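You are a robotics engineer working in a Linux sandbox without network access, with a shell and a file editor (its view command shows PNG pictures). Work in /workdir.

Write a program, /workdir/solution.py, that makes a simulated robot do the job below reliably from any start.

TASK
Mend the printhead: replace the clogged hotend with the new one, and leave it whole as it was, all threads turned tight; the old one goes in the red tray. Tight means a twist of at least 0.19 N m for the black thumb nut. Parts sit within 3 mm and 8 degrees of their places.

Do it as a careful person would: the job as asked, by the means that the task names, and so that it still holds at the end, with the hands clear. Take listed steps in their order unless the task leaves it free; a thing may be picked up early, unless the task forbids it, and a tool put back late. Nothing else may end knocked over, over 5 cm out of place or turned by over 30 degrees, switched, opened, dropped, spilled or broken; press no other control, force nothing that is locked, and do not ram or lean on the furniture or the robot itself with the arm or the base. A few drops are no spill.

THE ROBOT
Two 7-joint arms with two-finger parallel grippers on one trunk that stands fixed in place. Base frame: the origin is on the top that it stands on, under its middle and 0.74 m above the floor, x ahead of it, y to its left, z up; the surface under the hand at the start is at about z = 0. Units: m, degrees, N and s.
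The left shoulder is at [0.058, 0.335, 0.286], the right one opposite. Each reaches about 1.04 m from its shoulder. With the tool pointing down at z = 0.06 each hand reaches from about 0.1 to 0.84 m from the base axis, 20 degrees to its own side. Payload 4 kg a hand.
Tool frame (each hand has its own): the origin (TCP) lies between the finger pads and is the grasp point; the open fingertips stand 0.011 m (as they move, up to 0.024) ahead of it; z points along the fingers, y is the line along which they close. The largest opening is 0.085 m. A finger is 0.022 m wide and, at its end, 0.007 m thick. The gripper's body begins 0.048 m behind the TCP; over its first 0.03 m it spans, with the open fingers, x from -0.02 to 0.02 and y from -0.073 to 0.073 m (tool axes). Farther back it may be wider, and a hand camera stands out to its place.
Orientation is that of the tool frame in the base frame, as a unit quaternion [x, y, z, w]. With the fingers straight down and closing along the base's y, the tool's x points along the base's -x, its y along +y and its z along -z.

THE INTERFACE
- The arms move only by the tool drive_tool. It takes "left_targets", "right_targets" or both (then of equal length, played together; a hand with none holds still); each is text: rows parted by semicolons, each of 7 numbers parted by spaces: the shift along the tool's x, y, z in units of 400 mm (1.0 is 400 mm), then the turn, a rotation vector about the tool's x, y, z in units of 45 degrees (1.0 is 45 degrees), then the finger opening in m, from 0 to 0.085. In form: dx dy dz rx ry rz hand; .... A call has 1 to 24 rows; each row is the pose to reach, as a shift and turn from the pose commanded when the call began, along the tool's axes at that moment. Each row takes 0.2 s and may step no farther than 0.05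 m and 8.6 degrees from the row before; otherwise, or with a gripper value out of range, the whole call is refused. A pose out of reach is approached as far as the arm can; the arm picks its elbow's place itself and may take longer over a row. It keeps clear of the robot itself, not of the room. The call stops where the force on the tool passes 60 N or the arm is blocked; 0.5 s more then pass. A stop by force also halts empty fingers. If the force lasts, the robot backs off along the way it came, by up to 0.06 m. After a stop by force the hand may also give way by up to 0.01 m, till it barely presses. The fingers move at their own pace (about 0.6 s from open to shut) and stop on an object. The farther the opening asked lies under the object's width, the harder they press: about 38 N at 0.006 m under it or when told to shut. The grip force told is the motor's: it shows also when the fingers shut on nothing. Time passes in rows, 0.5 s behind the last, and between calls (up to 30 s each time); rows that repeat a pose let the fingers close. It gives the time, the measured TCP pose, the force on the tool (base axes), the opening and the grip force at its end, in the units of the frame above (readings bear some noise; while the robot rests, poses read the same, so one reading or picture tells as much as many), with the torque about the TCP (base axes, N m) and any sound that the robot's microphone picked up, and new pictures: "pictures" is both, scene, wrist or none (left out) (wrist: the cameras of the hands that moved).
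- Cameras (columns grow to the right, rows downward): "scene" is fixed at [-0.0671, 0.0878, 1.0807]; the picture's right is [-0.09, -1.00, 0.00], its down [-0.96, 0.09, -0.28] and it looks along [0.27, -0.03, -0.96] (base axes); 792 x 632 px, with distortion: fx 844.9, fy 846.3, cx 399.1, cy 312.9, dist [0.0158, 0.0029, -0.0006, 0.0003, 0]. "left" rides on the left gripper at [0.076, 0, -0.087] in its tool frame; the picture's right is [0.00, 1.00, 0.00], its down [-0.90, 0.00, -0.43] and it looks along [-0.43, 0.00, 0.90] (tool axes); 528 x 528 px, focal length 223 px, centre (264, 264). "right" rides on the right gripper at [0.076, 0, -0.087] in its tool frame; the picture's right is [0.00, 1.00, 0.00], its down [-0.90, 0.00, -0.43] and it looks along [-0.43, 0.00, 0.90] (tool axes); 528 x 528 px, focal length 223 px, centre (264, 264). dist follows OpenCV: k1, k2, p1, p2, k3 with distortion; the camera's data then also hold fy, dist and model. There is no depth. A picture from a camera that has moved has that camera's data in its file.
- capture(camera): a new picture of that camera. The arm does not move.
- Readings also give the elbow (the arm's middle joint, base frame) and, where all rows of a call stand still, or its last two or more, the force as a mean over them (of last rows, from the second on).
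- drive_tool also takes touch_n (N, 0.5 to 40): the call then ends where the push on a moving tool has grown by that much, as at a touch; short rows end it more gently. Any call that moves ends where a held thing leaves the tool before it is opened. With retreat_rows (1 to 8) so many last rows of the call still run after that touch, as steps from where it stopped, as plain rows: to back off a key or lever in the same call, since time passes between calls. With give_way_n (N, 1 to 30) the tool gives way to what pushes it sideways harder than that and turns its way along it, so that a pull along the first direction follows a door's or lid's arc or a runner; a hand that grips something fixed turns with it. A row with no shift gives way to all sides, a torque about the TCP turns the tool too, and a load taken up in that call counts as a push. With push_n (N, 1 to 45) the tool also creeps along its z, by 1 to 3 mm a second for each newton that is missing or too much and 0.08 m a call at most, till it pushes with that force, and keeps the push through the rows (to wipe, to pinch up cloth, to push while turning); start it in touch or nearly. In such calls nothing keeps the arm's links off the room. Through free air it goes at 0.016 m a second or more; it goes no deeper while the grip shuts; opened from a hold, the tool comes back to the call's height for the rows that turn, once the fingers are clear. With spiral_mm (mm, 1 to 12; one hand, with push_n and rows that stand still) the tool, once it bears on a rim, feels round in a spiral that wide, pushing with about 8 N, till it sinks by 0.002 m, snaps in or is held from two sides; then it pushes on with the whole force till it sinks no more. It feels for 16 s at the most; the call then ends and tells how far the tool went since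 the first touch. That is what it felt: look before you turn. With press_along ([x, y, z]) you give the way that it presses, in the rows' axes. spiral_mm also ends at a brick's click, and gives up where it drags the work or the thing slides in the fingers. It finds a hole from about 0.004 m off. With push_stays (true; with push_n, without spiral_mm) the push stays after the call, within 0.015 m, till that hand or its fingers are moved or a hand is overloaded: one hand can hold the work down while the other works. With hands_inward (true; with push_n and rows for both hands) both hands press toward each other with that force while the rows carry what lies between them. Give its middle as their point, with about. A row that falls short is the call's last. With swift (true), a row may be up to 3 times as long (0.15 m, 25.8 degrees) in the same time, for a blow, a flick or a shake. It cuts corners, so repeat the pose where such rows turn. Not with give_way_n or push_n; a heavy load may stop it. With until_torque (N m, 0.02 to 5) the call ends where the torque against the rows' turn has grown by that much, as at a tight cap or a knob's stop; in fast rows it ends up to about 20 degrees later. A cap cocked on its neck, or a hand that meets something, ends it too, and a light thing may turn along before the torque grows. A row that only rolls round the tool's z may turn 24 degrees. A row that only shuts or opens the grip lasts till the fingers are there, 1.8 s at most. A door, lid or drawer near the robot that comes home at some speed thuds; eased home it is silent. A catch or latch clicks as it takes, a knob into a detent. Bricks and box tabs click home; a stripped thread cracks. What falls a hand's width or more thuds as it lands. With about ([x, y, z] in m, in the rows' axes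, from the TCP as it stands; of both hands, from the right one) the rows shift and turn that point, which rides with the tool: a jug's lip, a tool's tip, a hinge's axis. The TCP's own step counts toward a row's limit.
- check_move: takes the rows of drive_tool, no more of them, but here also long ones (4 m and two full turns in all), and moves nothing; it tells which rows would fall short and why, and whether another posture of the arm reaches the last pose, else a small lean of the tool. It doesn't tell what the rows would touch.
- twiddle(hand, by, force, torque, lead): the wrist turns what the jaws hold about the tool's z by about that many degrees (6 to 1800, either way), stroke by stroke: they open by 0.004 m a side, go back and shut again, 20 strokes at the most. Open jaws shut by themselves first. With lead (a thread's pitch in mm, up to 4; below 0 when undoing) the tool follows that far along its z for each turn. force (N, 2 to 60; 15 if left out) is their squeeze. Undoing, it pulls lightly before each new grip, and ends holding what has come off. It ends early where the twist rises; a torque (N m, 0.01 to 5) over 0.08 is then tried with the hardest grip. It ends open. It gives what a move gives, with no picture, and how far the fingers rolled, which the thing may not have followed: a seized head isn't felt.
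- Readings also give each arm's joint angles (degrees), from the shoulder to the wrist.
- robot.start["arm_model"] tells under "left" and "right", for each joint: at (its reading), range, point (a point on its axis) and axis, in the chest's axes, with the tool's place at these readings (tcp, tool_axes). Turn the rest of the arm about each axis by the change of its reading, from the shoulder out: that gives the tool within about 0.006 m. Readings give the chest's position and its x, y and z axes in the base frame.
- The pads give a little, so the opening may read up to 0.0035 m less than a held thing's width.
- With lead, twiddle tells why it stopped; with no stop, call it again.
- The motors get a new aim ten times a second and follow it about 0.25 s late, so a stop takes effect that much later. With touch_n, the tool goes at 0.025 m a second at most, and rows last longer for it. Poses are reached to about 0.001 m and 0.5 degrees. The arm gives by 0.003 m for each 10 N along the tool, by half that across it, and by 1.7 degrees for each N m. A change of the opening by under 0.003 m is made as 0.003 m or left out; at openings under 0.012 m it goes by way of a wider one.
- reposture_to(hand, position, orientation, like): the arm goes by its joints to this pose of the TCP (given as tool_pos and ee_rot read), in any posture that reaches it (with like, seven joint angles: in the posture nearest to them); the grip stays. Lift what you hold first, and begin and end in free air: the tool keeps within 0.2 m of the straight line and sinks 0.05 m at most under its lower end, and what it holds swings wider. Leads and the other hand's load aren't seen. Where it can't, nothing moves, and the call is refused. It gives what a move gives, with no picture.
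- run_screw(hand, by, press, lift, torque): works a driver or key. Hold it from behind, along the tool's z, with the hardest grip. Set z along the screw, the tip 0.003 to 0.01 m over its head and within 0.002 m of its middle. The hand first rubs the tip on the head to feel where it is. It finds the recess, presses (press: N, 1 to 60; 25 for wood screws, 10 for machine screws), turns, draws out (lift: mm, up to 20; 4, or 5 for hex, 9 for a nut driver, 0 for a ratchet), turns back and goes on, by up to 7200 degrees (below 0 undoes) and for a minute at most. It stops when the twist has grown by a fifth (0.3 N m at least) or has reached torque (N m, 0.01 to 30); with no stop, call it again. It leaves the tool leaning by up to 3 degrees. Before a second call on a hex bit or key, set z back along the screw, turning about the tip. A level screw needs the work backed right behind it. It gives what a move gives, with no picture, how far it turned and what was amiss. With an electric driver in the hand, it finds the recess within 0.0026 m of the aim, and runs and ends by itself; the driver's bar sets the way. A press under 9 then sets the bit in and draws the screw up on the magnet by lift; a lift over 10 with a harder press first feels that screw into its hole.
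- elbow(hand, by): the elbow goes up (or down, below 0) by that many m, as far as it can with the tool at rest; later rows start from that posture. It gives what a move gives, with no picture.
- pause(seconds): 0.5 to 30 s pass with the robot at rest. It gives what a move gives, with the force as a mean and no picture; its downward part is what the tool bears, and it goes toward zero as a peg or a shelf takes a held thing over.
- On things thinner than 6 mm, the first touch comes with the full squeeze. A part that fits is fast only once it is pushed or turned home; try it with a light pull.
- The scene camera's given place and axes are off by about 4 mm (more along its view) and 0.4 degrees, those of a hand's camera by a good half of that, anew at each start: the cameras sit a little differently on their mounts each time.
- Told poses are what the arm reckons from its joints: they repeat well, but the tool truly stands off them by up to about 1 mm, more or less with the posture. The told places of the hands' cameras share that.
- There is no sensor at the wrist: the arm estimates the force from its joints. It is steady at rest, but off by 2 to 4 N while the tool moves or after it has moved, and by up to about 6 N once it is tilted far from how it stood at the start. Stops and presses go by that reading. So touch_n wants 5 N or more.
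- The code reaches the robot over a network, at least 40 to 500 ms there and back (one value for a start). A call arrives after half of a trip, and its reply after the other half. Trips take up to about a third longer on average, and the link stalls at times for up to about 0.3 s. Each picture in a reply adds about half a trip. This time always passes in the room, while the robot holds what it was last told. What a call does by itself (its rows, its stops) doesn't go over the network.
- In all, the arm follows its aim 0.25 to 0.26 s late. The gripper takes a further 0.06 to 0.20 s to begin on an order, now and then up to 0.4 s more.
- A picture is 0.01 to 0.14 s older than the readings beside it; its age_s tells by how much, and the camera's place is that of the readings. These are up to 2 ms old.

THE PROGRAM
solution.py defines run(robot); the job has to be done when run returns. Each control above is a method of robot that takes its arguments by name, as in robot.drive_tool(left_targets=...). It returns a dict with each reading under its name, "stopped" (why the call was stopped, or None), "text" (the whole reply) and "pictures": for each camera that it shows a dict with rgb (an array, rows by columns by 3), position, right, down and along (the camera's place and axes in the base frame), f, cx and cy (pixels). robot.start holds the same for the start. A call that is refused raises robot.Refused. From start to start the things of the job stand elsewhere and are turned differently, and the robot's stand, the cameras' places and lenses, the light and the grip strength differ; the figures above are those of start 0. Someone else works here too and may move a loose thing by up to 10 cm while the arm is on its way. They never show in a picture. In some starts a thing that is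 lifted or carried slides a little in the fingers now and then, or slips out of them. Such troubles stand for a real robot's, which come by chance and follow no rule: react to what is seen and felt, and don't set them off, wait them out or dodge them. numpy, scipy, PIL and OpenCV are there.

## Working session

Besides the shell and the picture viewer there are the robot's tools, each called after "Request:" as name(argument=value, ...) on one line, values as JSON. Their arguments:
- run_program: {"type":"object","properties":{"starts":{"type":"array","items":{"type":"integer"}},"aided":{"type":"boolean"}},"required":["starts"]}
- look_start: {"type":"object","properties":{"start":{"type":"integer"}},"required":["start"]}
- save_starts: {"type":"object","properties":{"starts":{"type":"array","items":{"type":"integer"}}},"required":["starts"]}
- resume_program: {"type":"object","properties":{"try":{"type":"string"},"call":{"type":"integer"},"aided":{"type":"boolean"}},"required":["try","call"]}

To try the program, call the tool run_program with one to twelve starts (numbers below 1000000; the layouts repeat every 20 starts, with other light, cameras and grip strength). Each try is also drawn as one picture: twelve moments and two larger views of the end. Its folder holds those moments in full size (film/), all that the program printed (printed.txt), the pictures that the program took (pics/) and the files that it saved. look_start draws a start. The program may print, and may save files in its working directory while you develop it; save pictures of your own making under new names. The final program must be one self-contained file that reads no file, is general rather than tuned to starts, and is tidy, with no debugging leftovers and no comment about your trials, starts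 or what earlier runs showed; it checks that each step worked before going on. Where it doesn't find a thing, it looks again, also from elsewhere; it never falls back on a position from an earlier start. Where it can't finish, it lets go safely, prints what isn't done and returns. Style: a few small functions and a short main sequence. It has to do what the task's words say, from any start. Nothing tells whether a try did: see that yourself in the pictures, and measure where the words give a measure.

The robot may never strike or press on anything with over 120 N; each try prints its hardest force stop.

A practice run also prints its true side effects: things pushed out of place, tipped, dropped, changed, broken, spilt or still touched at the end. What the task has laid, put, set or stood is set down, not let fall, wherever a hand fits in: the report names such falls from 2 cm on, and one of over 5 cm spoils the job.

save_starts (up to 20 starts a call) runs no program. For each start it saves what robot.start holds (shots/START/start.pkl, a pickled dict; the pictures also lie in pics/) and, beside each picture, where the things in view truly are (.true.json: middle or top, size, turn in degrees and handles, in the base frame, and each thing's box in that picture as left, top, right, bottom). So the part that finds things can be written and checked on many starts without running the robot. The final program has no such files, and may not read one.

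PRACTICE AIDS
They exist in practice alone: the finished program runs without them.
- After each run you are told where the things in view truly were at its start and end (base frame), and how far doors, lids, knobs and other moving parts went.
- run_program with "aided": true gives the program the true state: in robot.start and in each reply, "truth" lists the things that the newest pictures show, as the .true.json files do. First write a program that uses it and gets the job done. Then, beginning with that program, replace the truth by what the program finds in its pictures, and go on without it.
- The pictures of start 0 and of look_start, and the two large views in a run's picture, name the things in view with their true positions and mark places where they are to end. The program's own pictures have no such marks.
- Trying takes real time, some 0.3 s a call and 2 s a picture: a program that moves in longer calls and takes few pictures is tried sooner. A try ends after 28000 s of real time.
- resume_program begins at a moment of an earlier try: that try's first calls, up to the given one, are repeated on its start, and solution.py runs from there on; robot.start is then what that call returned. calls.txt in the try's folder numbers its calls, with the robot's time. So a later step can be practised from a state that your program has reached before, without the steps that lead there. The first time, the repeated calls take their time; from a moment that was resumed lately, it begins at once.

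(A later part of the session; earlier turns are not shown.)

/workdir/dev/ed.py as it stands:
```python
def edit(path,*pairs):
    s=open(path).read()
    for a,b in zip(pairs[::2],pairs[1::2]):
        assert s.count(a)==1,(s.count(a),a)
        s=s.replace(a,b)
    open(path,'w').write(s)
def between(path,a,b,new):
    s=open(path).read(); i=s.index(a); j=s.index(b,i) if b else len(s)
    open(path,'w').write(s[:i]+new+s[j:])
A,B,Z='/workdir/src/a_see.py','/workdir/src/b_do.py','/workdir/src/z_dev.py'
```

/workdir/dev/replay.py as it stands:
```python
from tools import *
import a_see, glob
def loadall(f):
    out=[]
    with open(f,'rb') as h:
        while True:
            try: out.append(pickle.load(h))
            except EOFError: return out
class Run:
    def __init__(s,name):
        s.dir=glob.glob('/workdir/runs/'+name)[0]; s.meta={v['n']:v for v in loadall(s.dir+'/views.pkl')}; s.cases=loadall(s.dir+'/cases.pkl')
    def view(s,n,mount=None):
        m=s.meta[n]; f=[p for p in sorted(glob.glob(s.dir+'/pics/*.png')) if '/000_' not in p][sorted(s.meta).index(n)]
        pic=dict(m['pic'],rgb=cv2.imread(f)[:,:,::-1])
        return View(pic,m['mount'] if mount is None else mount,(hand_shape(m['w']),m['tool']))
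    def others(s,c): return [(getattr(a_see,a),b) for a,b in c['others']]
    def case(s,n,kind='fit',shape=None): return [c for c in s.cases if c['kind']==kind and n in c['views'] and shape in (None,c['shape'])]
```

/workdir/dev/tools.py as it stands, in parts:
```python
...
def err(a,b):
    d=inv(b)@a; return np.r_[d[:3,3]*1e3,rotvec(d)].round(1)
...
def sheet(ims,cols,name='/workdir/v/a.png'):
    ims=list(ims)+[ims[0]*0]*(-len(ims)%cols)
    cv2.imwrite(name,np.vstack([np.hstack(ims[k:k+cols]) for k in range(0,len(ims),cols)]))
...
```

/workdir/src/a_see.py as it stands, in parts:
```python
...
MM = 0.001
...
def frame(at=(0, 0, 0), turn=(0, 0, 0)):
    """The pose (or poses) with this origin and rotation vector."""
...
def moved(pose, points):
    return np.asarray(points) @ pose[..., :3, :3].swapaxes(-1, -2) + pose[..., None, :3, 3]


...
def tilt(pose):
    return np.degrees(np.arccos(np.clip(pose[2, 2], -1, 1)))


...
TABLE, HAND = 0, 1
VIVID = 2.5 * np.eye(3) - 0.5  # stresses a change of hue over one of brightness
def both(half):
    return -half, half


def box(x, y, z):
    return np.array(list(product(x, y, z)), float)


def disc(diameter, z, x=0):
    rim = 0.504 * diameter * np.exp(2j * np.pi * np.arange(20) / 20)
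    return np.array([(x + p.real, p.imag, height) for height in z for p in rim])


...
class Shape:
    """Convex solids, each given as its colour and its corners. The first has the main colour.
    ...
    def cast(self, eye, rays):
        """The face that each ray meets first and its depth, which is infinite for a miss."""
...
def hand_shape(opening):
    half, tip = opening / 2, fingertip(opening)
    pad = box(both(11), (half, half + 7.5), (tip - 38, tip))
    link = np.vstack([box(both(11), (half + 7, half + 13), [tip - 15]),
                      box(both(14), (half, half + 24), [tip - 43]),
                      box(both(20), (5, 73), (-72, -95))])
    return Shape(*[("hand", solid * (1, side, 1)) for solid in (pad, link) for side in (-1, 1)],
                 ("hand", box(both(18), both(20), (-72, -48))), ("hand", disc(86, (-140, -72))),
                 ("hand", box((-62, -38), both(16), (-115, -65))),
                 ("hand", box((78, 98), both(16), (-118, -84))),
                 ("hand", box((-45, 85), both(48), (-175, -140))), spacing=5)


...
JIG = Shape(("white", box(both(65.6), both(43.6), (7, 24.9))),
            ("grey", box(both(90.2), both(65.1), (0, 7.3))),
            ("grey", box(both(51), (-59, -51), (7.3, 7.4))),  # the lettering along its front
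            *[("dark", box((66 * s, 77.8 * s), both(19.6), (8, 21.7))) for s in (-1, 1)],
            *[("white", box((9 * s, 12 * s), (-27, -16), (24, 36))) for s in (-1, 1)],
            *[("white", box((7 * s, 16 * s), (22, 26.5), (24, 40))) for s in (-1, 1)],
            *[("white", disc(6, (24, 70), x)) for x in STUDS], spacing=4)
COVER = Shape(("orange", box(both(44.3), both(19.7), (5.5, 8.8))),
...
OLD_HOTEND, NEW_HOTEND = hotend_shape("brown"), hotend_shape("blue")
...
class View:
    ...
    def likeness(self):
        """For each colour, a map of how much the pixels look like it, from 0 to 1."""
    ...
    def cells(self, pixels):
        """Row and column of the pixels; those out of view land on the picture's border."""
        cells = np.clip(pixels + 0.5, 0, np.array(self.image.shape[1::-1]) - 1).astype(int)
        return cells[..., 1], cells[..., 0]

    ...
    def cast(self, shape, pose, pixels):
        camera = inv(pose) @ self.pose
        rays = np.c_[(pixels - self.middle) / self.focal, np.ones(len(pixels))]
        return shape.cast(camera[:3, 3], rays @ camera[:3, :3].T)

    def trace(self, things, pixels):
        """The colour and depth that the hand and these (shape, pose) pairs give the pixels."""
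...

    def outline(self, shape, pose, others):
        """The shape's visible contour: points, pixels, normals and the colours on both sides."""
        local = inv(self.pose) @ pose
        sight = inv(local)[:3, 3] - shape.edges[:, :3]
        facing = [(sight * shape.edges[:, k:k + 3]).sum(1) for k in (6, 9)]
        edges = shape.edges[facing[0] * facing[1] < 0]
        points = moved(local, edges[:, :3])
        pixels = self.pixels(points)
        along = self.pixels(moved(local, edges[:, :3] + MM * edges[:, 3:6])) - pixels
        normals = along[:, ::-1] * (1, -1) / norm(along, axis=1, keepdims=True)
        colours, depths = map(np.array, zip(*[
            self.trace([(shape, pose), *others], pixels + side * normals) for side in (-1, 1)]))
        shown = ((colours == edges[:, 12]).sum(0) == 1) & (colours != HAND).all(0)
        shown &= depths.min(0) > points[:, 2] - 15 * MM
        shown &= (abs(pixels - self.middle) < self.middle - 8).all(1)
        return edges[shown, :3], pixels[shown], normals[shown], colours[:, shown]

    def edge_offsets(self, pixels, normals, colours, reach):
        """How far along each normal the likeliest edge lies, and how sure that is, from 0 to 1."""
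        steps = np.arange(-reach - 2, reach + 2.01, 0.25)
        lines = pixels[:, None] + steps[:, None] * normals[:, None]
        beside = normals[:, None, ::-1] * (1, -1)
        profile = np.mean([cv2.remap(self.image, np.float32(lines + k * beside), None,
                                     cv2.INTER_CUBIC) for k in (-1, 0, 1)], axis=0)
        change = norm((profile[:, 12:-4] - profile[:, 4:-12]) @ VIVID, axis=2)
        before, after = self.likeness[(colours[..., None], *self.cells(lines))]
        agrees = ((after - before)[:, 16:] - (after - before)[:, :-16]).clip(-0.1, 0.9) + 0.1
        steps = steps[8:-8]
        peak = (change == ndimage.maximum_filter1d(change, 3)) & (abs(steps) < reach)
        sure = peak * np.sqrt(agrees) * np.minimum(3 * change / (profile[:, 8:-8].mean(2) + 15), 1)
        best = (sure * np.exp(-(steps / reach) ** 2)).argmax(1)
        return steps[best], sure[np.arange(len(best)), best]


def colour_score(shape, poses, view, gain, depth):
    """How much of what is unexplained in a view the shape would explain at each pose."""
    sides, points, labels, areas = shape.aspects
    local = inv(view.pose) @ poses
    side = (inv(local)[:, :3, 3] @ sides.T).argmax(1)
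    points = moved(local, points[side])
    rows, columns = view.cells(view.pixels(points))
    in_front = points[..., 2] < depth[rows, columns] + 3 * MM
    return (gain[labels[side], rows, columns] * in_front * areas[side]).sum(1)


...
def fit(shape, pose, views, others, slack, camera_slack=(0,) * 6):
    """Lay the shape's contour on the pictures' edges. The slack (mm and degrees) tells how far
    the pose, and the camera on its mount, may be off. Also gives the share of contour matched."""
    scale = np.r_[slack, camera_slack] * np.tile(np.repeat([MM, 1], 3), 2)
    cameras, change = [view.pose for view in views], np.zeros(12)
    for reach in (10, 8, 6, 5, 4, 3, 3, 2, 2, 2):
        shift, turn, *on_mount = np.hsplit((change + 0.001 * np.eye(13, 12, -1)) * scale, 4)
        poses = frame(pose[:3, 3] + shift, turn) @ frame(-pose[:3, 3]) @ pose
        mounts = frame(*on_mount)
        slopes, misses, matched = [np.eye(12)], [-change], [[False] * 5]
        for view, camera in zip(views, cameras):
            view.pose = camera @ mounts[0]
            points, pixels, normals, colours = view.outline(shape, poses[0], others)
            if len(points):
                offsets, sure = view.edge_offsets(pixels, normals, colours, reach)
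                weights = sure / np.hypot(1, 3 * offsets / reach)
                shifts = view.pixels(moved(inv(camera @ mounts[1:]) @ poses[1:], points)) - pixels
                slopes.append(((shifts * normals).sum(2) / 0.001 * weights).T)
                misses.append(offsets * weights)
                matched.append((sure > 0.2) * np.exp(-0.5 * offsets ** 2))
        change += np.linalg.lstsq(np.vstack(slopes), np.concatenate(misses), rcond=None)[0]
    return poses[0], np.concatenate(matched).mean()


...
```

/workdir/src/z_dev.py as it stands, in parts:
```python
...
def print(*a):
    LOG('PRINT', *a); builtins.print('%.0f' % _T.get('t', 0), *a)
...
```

View /workdir/v/a.png

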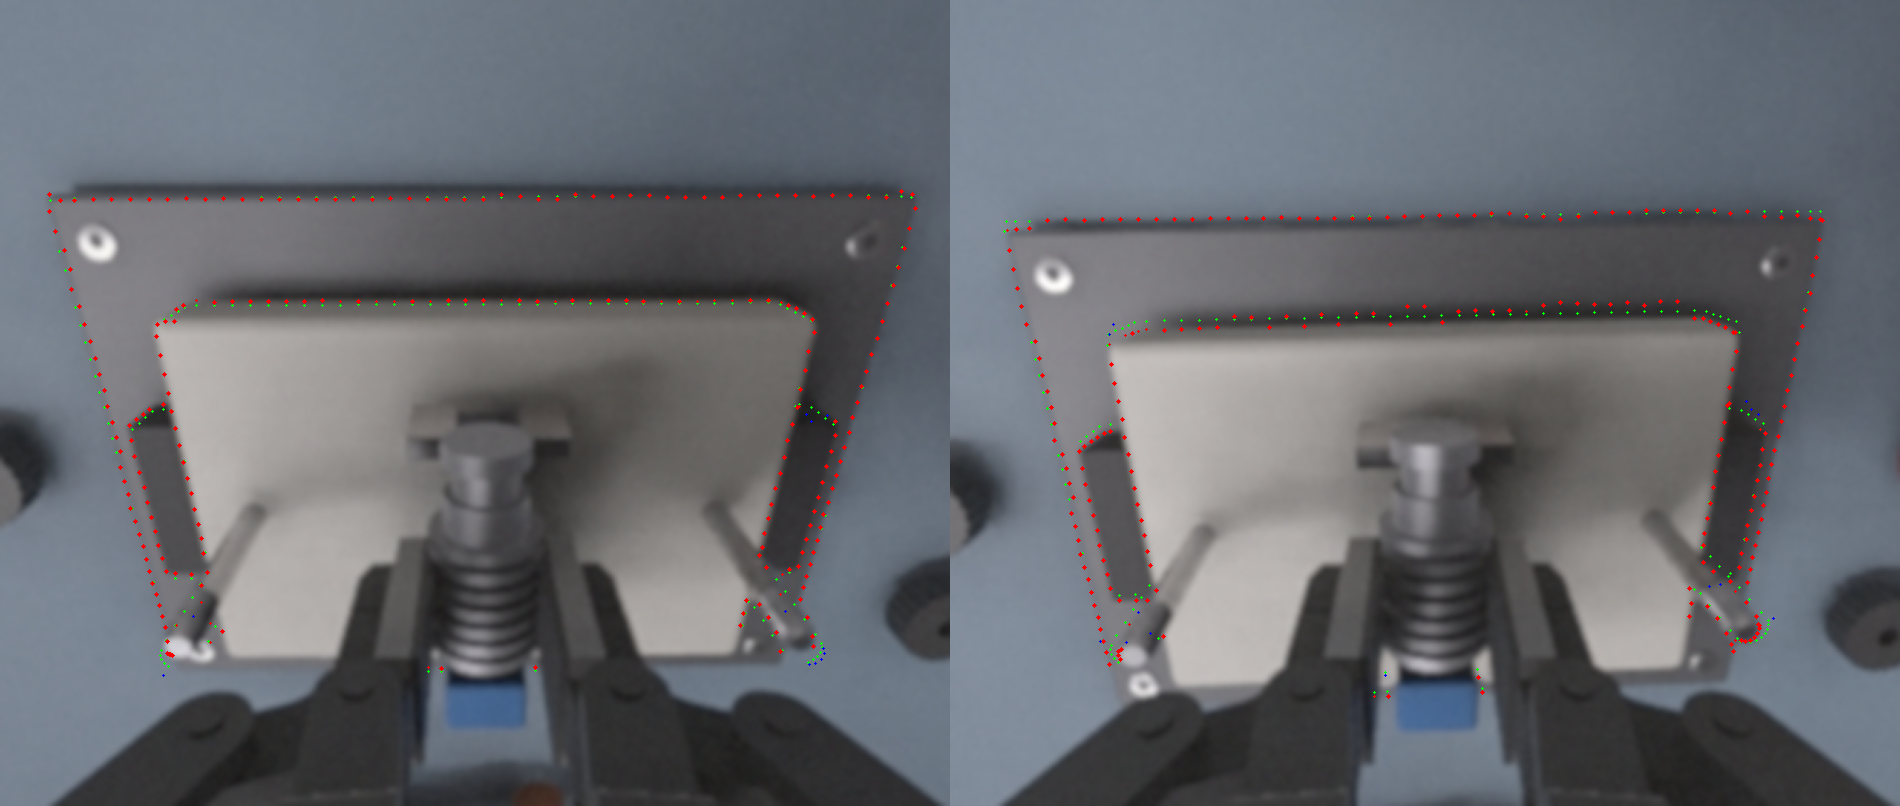

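```bash
cd /workdir/dev && python3 - <<'E'
from ed import *
between(A,'    link = np.vstack','                 ("hand", box(both(18)','''    knuckle = box(both(14), (half, half + 24), [tip - 42])
    finger = np.vstack([knuckle, box(both(11), (half + 7, half + 12), [tip - 15])])
    link = np.vstack([knuckle, box(both(20), (5, 73), (-72, -95))])
    return Shape(*[("hand", solid * (1, side, 1))
                   for solid in (pad, finger, link) for side in (-1, 1)],
''')
edit(A,'disc(6, (24, 70), x)','disc(5, (24, 68), x)')
E
cat > t13.py <<'E'
from replay import *
ims=[]
for name,n in (('010_start9',158),('010_start6',97),('010_start6',137),('010_start6',156)):
    v=Run(name).view(n); px=np.mgrid[0:528,0:528][::-1].reshape(2,-1).T; c,d=v.trace([],px); h=(c==HAND).reshape(528,528)
    im=(255*(np.clip(v.image[:,:,::-1],0,255)/255.)**0.6).astype('uint8'); im[h&~ndimage.binary_erosion(h)]=(0,255,0); ims.append(cv2.resize(im[230:],None,fx=1.7,fy=1.7))
sheet(ims,2)
E
python3 t13.py
```

```text
(no output)
```

View /workdir/v/a.png

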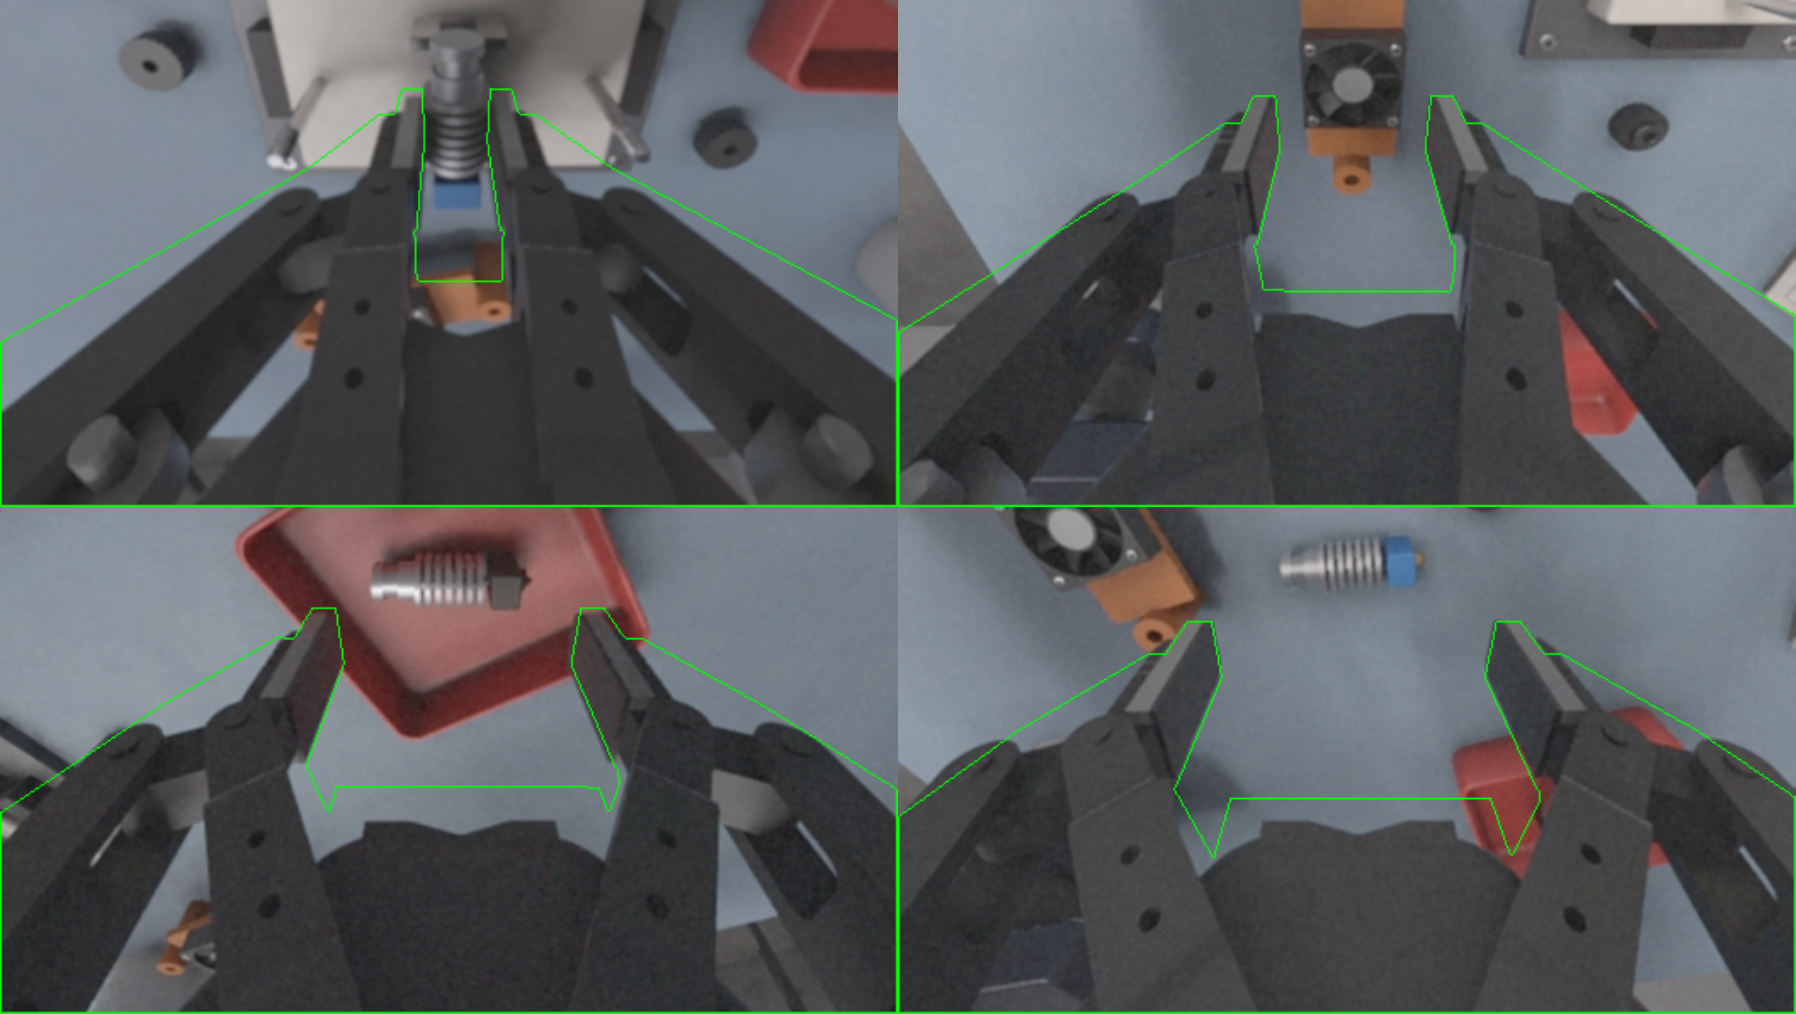

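```bash
cd /workdir/dev && python3 - <<'E'
from ed import *
between(A,'    knuckle = box','    return Shape(*[("hand"','''    finger = np.vstack([box(both(8), (half + 7, half + 12), [tip - 15]),
                        box(both(14), (half, half + 16), [tip - 42]),
                        box(both(20), (5, 25), (-65, -95))])
    link = np.vstack([box(both(8), (half, half + 32), [tip - 47]),
                      box(both(20), (5, 73), (-80, -95))])
''')
E
python3 t13.py
```

```text
(no output)
```

View /workdir/v/a.png

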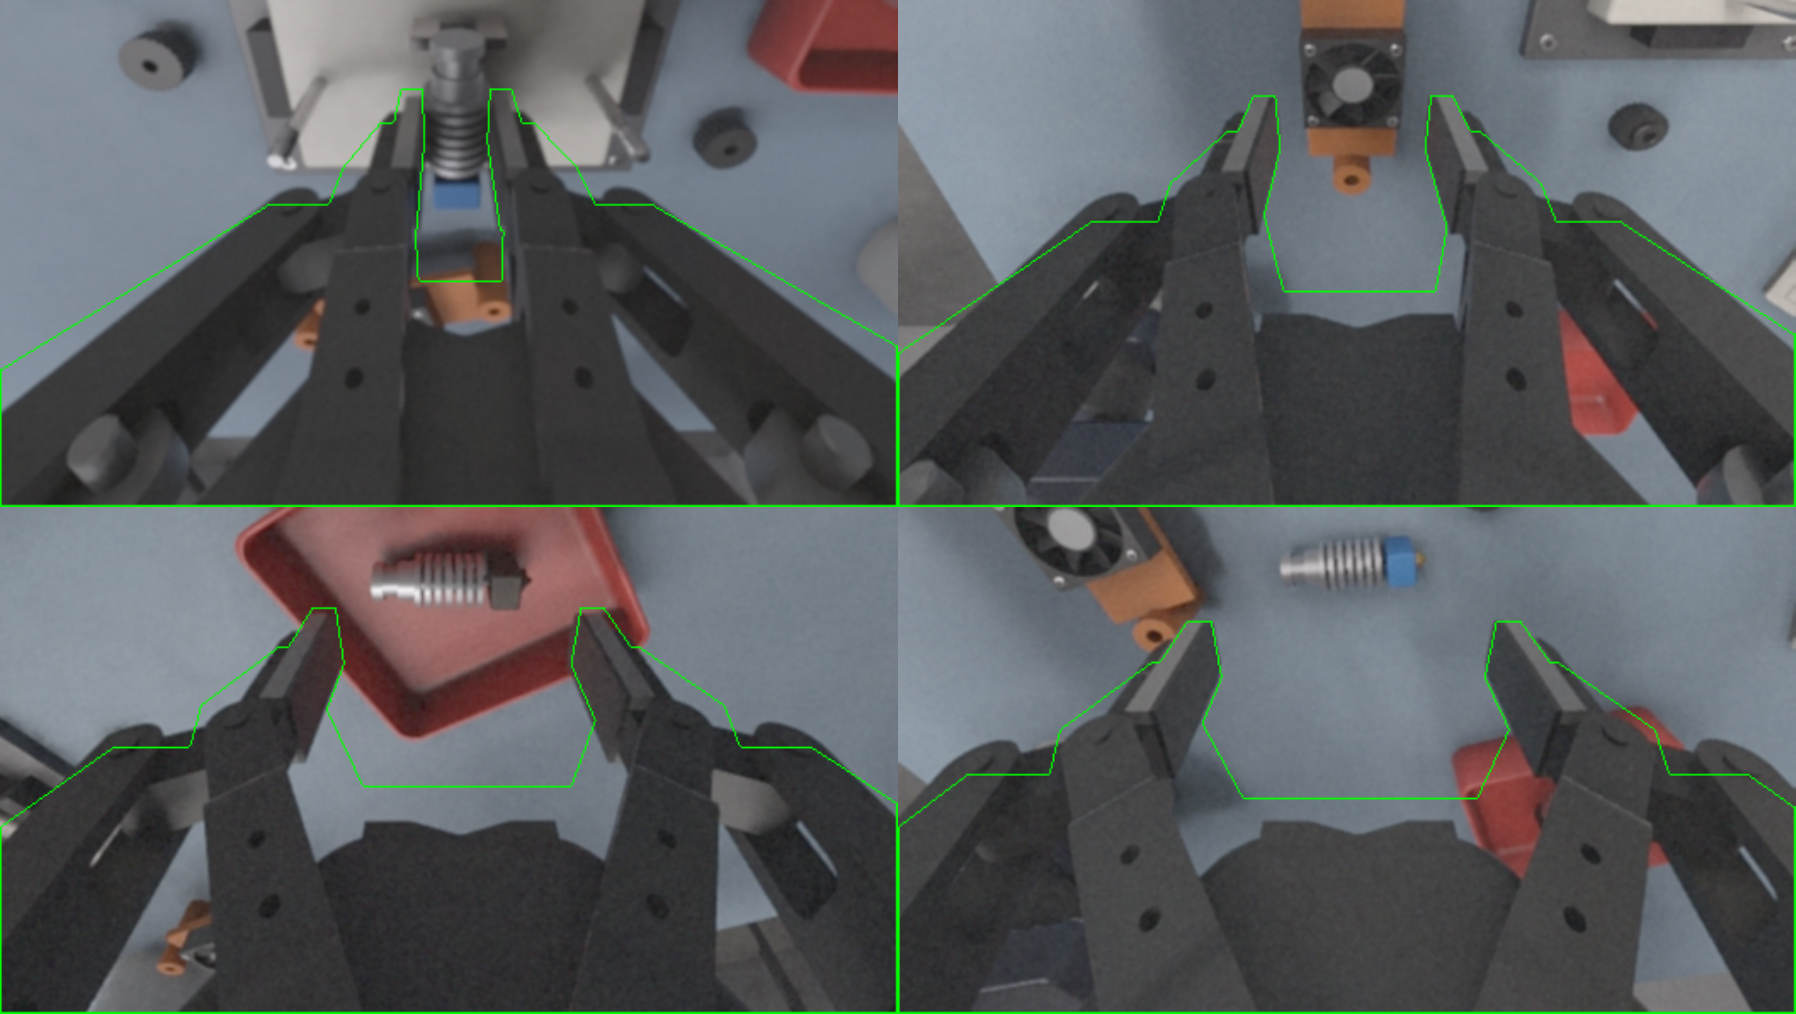

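```bash
cd /workdir/dev && python3 - <<'E'
from ed import *
between(A,'    finger = np.vstack','    return Shape(*[("hand"','''    finger = np.vstack([box(both(11), (half + 7, half + 13), [tip - 12]),
                        box(both(14), (half, half + 16), (tip - 42, tip - 50))])
    link = np.vstack([box(both(13), (half, half + 32), [tip - 41]),
                      box(both(20), (5, 73), (-76, -95))])
''')
between(A,'    def outline(self','def colour_score','''    def outline(self, shape, pose, others):
        """The shape's visible contours and creases: points, pixels, normals, and the colours on
        both sides."""
        local = inv(self.pose) @ pose
        points, _, *faces = np.hsplit(shape.edges[:, :12], 4)
        facing = ((inv(local)[:3, 3] - points) * faces).sum(2) > 0
        crease = facing.all(0) & (np.prod(faces, 0).sum(1) < 0.5) & CREASE
        chosen = crease | (facing[0] != facing[1])
        edges, points = shape.edges[chosen], moved(local, points[chosen])
        pixels = self.pixels(points)
        along = self.pixels(moved(local, edges[:, :3] + MM * edges[:, 3:6])) - pixels
        normals = along[:, ::-1] * (1, -1) / norm(along, axis=1, keepdims=True)
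        aside = normals * (1 + 2 * crease[chosen, None])
        colours, depths = map(np.array, zip(*[
            self.trace([(shape, pose), *others], pixels + side * aside) for side in (-1, 1)]))
        shown = ((colours == edges[:, 12]).sum(0) == 1 + crease[chosen]) & (colours != HAND).all(0)
        shown &= depths.min(0) > points[:, 2] - 15 * MM
        shown &= ~crease[chosen] | (self.cast(shape, pose, pixels)[1] > points[:, 2] - 0.2 * MM)
        shown &= (abs(pixels - self.middle) < self.middle - 8).all(1)
        return edges[shown, :3], pixels[shown], normals[shown], colours[:, shown]

    def edge_offsets(self, pixels, normals, colours, reach):
        """How far along each normal the likeliest edge lies, and how sure that is, from 0 to 1."""
        steps = np.arange(-reach - 2, reach + 2.01, 0.25)
        lines = pixels[:, None] + steps[:, None] * normals[:, None]
        beside = normals[:, None, ::-1] * (1, -1)
        profile = np.mean([cv2.remap(self.image, np.float32(lines + k * beside), None,
                                     cv2.INTER_CUBIC) for k in (-1, 0, 1)], axis=0)
        change = norm((profile[:, 12:-4] - profile[:, 4:-12]) @ VIVID, axis=2)
        before, after = self.likeness[(colours[..., None], *self.cells(lines))]
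        share = after - before if not SHARE else (after + SHARE) / (after + before + 2 * SHARE) * 2
        agrees = (share[:, 16:] - share[:, :-16]).clip(-0.1, 0.9) + 0.1
        agrees[colours[0] == colours[1]] = 0.5
        steps = steps[8:-8]
        peak = (change == ndimage.maximum_filter1d(change, 3)) & (abs(steps) < reach)
        sure = peak * agrees ** POW * np.minimum(3 * change / (profile[:, 8:-8].mean(2) + 15), 1)
        best = (sure * np.exp(-(steps / reach) ** 2)).argmax(1)
        return steps[best], sure[np.arange(len(best)), best]


CREASE, SHARE, POW = False, 0, 0.5


''')
edit(A,"matched.append((sure > 0.2) * np.exp(-0.5 * offsets ** 2))","matched.append(((sure > 0.2) * np.exp(-0.5 * offsets ** 2))[colours[0] != colours[1]])")
E
cat > t12.py <<'E'
from replay import *
import sys
JT={1:(233.35,-49.5,-45),6:(280,250,-90),9:(304.06,120.21,-135)}
C=[]
for s in JT:
    r=Run('010_start%d'%s)
    for c in r.cases:
        if c['kind']=='fit' and c['shape']=='JIG' and len(c['views'])==1:
            n=c['views'][0]; p=r.case(n)[0]; t=min((t for t in r.meta[n]['truth'] if 'centre' in t),key=lambda t:norm(t['centre']-p['pose'][:3,3]))
            if t['tilt']%180 in range(20,160): continue
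            C.append((s,r.view(n),p,c,t,r.others(p),r.others(c)[:-1]))
for cfg in eval(sys.argv[1]):
    a_see.CREASE,a_see.SHARE,a_see.POW=cfg; E={}; rng=np.random.default_rng(0)
    for s,v,p,c,t,o1,o2 in C*2:
        sh=getattr(a_see,p['shape'])
        q,m=fit(sh,p['pose'],[v],o1,p['slack']); j,mj=fit(JIG,frame((*rng.uniform(-2,2,2)*MM,0))@c['pose'],[v],o2+[(sh,q)],(2,2,1,0,0,2))
        J=frame((JT[s][0]*MM,JT[s][1]*MM,0),(0,0,JT[s][2]))
        E.setdefault((s,p['shape']),[]).append(np.r_[((inv(j)@q)[:3,3]-moved(inv(J),[t['centre']])[0])*1e3,m,mj,tilt(q)-min(t['tilt'],180-t['tilt'])])
    print(cfg)
    for k,e in E.items(): print('   ',k,len(e),np.mean(e,0),np.std(e,0)[:3])
E
export OMP_NUM_THREADS=1; python3 t12.py '[(False,0,.5),(True,0,.5)]' > o1 & python3 t12.py '[(False,.03,.5),(True,.03,.5)]' > o2; wait; cat o1 o2
```

```text
(False, 0, 0.5)
    (1, 'NEW_HOTEND') 4 [ 0.   -0.35  0.57  0.74  0.9   0.14] [0.37 0.22 0.46]
    (1, 'COVER') 4 [ 0.77 -0.02  0.11  0.83  0.85  0.23] [0.17 0.21 0.37]
    (1, 'NUT') 8 [ 0.51  0.04 -0.15  0.86  0.74 -0.88] [0.23 0.16 0.21]
    (6, 'NEW_HOTEND') 8 [ 0.   -0.45  0.1   0.73  0.9   0.09] [0.34 0.27 0.56]
    (9, 'NEW_HOTEND') 24 [-0.01  0.6   1.26  0.72  0.76 -0.66] [0.26 1.3  0.6 ]
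(True, 0, 0.5)
    (1, 'NEW_HOTEND') 4 [ 0.02 -0.33  0.75  0.73  0.89  0.09] [0.37 0.21 0.4 ]
    (1, 'COVER') 4 [ 0.64  0.07 -0.1   0.83  0.84  0.3 ] [0.2  0.22 0.37]
    (1, 'NUT') 8 [ 0.53 -0.13 -0.22  0.85  0.75 -0.88] [0.23 0.27 0.25]
    (6, 'NEW_HOTEND') 8 [ 0.   -0.4   0.24  0.73  0.9   0.05] [0.34 0.23 0.58]
    (9, 'NEW_HOTEND') 24 [-0.03  0.77  1.44  0.72  0.78 -0.93] [0.26 1.12 0.65]
(False, 0.03, 0.5)
    (1, 'NEW_HOTEND') 4 [-0.02 -0.27  0.49  0.75  0.91  0.24] [0.36 0.19 0.41]
    (1, 'COVER') 4 [ 0.75 -0.05  0.14  0.83  0.83  0.17] [0.19 0.23 0.42]
    (1, 'NUT') 8 [ 0.54 -0.28 -0.17  0.86  0.79 -0.88] [0.23 0.29 0.19]
    (6, 'NEW_HOTEND') 8 [ 0.   -0.45  0.11  0.74  0.91  0.09] [0.34 0.27 0.57]
    (9, 'NEW_HOTEND') 24 [-0.01  0.97  1.26  0.68  0.82 -0.58] [0.26 1.08 0.64]
(True, 0.03, 0.5)
    (1, 'NEW_HOTEND') 4 [-0.   -0.27  0.72  0.75  0.9   0.05] [0.36 0.22 0.44]
    (1, 'COVER') 4 [ 0.7   0.05 -0.04  0.83  0.83  0.22] [0.18 0.22 0.41]
    (1, 'NUT') 8 [ 0.55 -0.27 -0.19  0.86  0.79 -0.88] [0.23 0.32 0.17]
    (6, 'NEW_HOTEND') 8 [-0.01 -0.37  0.23  0.74  0.9   0.1 ] [0.34 0.24 0.57]
    (9, 'NEW_HOTEND') 24 [-0.04  1.05  1.47  0.68  0.82 -0.84] [0.27 1.01 0.69]
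```

```bash
cd /workdir/dev && cat > t14.py <<'E'
from replay import *
r=Run('010_start9'); J=frame((.30406,.12021,0),(0,0,-135)); J0=frame((.3023,.1212,0),(0,0,-135))
for c in r.cases:
    if c['kind']=='fit' and c['shape']=='JIG' and len(c['views'])==1:
        n=c['views'][0]; p=r.case(n)[0]; t=min((t for t in r.meta[n]['truth'] if 'centre' in t),key=lambda t:norm(t['centre']-p['pose'][:3,3])); v=r.view(n); out=[]
        for cfg in [(False,0,.5),(False,.03,.5),(True,.03,.5)]:
            a_see.CREASE,a_see.SHARE,a_see.POW=cfg
            q,m=fit(NEW_HOTEND,p['pose'],[v],r.others(p),p['slack']); j,mj=fit(JIG,c['pose'],[v],r.others(c),(2,2,1,0,0,2))
            out+=[' | jig',err(j,J0)[1:3],'hot',(((inv(J0)@q)[:3,3]-moved(inv(J),[t['centre']])[0])*1e3)[1:].round(1),err(q,J0)[3]]
        print(n,t['tilt'],*out)
E
python3 t14.py
```

```text
156 1  | jig [-1.   0.2] hot [2.1 1.9] 1.6  | jig [-0.4  0.2] hot [2.3 2.1] 1.4  | jig [-0.3  0.2] hot [2.1 2.2] 2.5
158 2  | jig [-0.7 -0. ] hot [1.3 1.4] -0.0  | jig [-0.2 -0. ] hot [1.6 1.6] -0.4  | jig [-0.1 -0. ] hot [1.6 1.7] 0.3
173 5  | jig [0.  0.2] hot [1.5 1.3] -3.8  | jig [-0.   0.2] hot [1.5 1.4] -3.6  | jig [-0.   0.2] hot [1.6 1.6] -3.0
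175 3  | jig [-0.3 -0.1] hot [1.1 1.4] -1.3  | jig [-0.1 -0.1] hot [1.1 1.3] -1.4  | jig [-0.1 -0.2] hot [1.2 1.6] -0.6
193 1  | jig [0.4 0.1] hot [0.2 0.1] 0.2  | jig [0.4 0.1] hot [0.2 0.1] 0.2  | jig [0.3 0.1] hot [0.2 0.2] 0.1
195 1  | jig [0.6 0.3] hot [0.3 1. ] 0.7  | jig [0.6 0.3] hot [0.3 1. ] 0.7  | jig [0.5 0.3] hot [0.3 1.1] 0.6
211 3  | jig [1.5 0.1] hot [0.6 1.4] -2.0  | jig [-0.2  0. ] hot [0.6 1.4] -1.9  | jig [-0.3  0. ] hot [0.7 1.7] -1.3
213 2  | jig [1.2 0.1] hot [0.9 1.4] -0.8  | jig [0.1 0.1] hot [0.8 1.3] -1.2  | jig [-0.1  0.1] hot [1.  1.7] -0.3
227 2  | jig [0.5 0.5] hot [0.1 1.2] -0.2  | jig [0.5 0.5] hot [0.1 1.1] -0.1  | jig [0.4 0.4] hot [0.1 1.2] -0.3
229 0  | jig [0.4 0.1] hot [-0.2  1. ] 0.5  | jig [0.4 0.1] hot [-0.2  0.9] 0.4  | jig [0.3 0. ] hot [-0.2  1. ] 0.3
245 5  | jig [ 0.2 -0.1] hot [2.2 2. ] -3.2  | jig [ 0.1 -0.1] hot [2.3 2. ] -3.2  | jig [ 0.1 -0.1] hot [2.3 2.3] -2.5
247 3  | jig [1.5 0.1] hot [1.8 2.4] -0.4  | jig [-0.2  0.1] hot [1.9 2.4] -0.7  | jig [-0.2  0.1] hot [2.  2.7] 0.3
```

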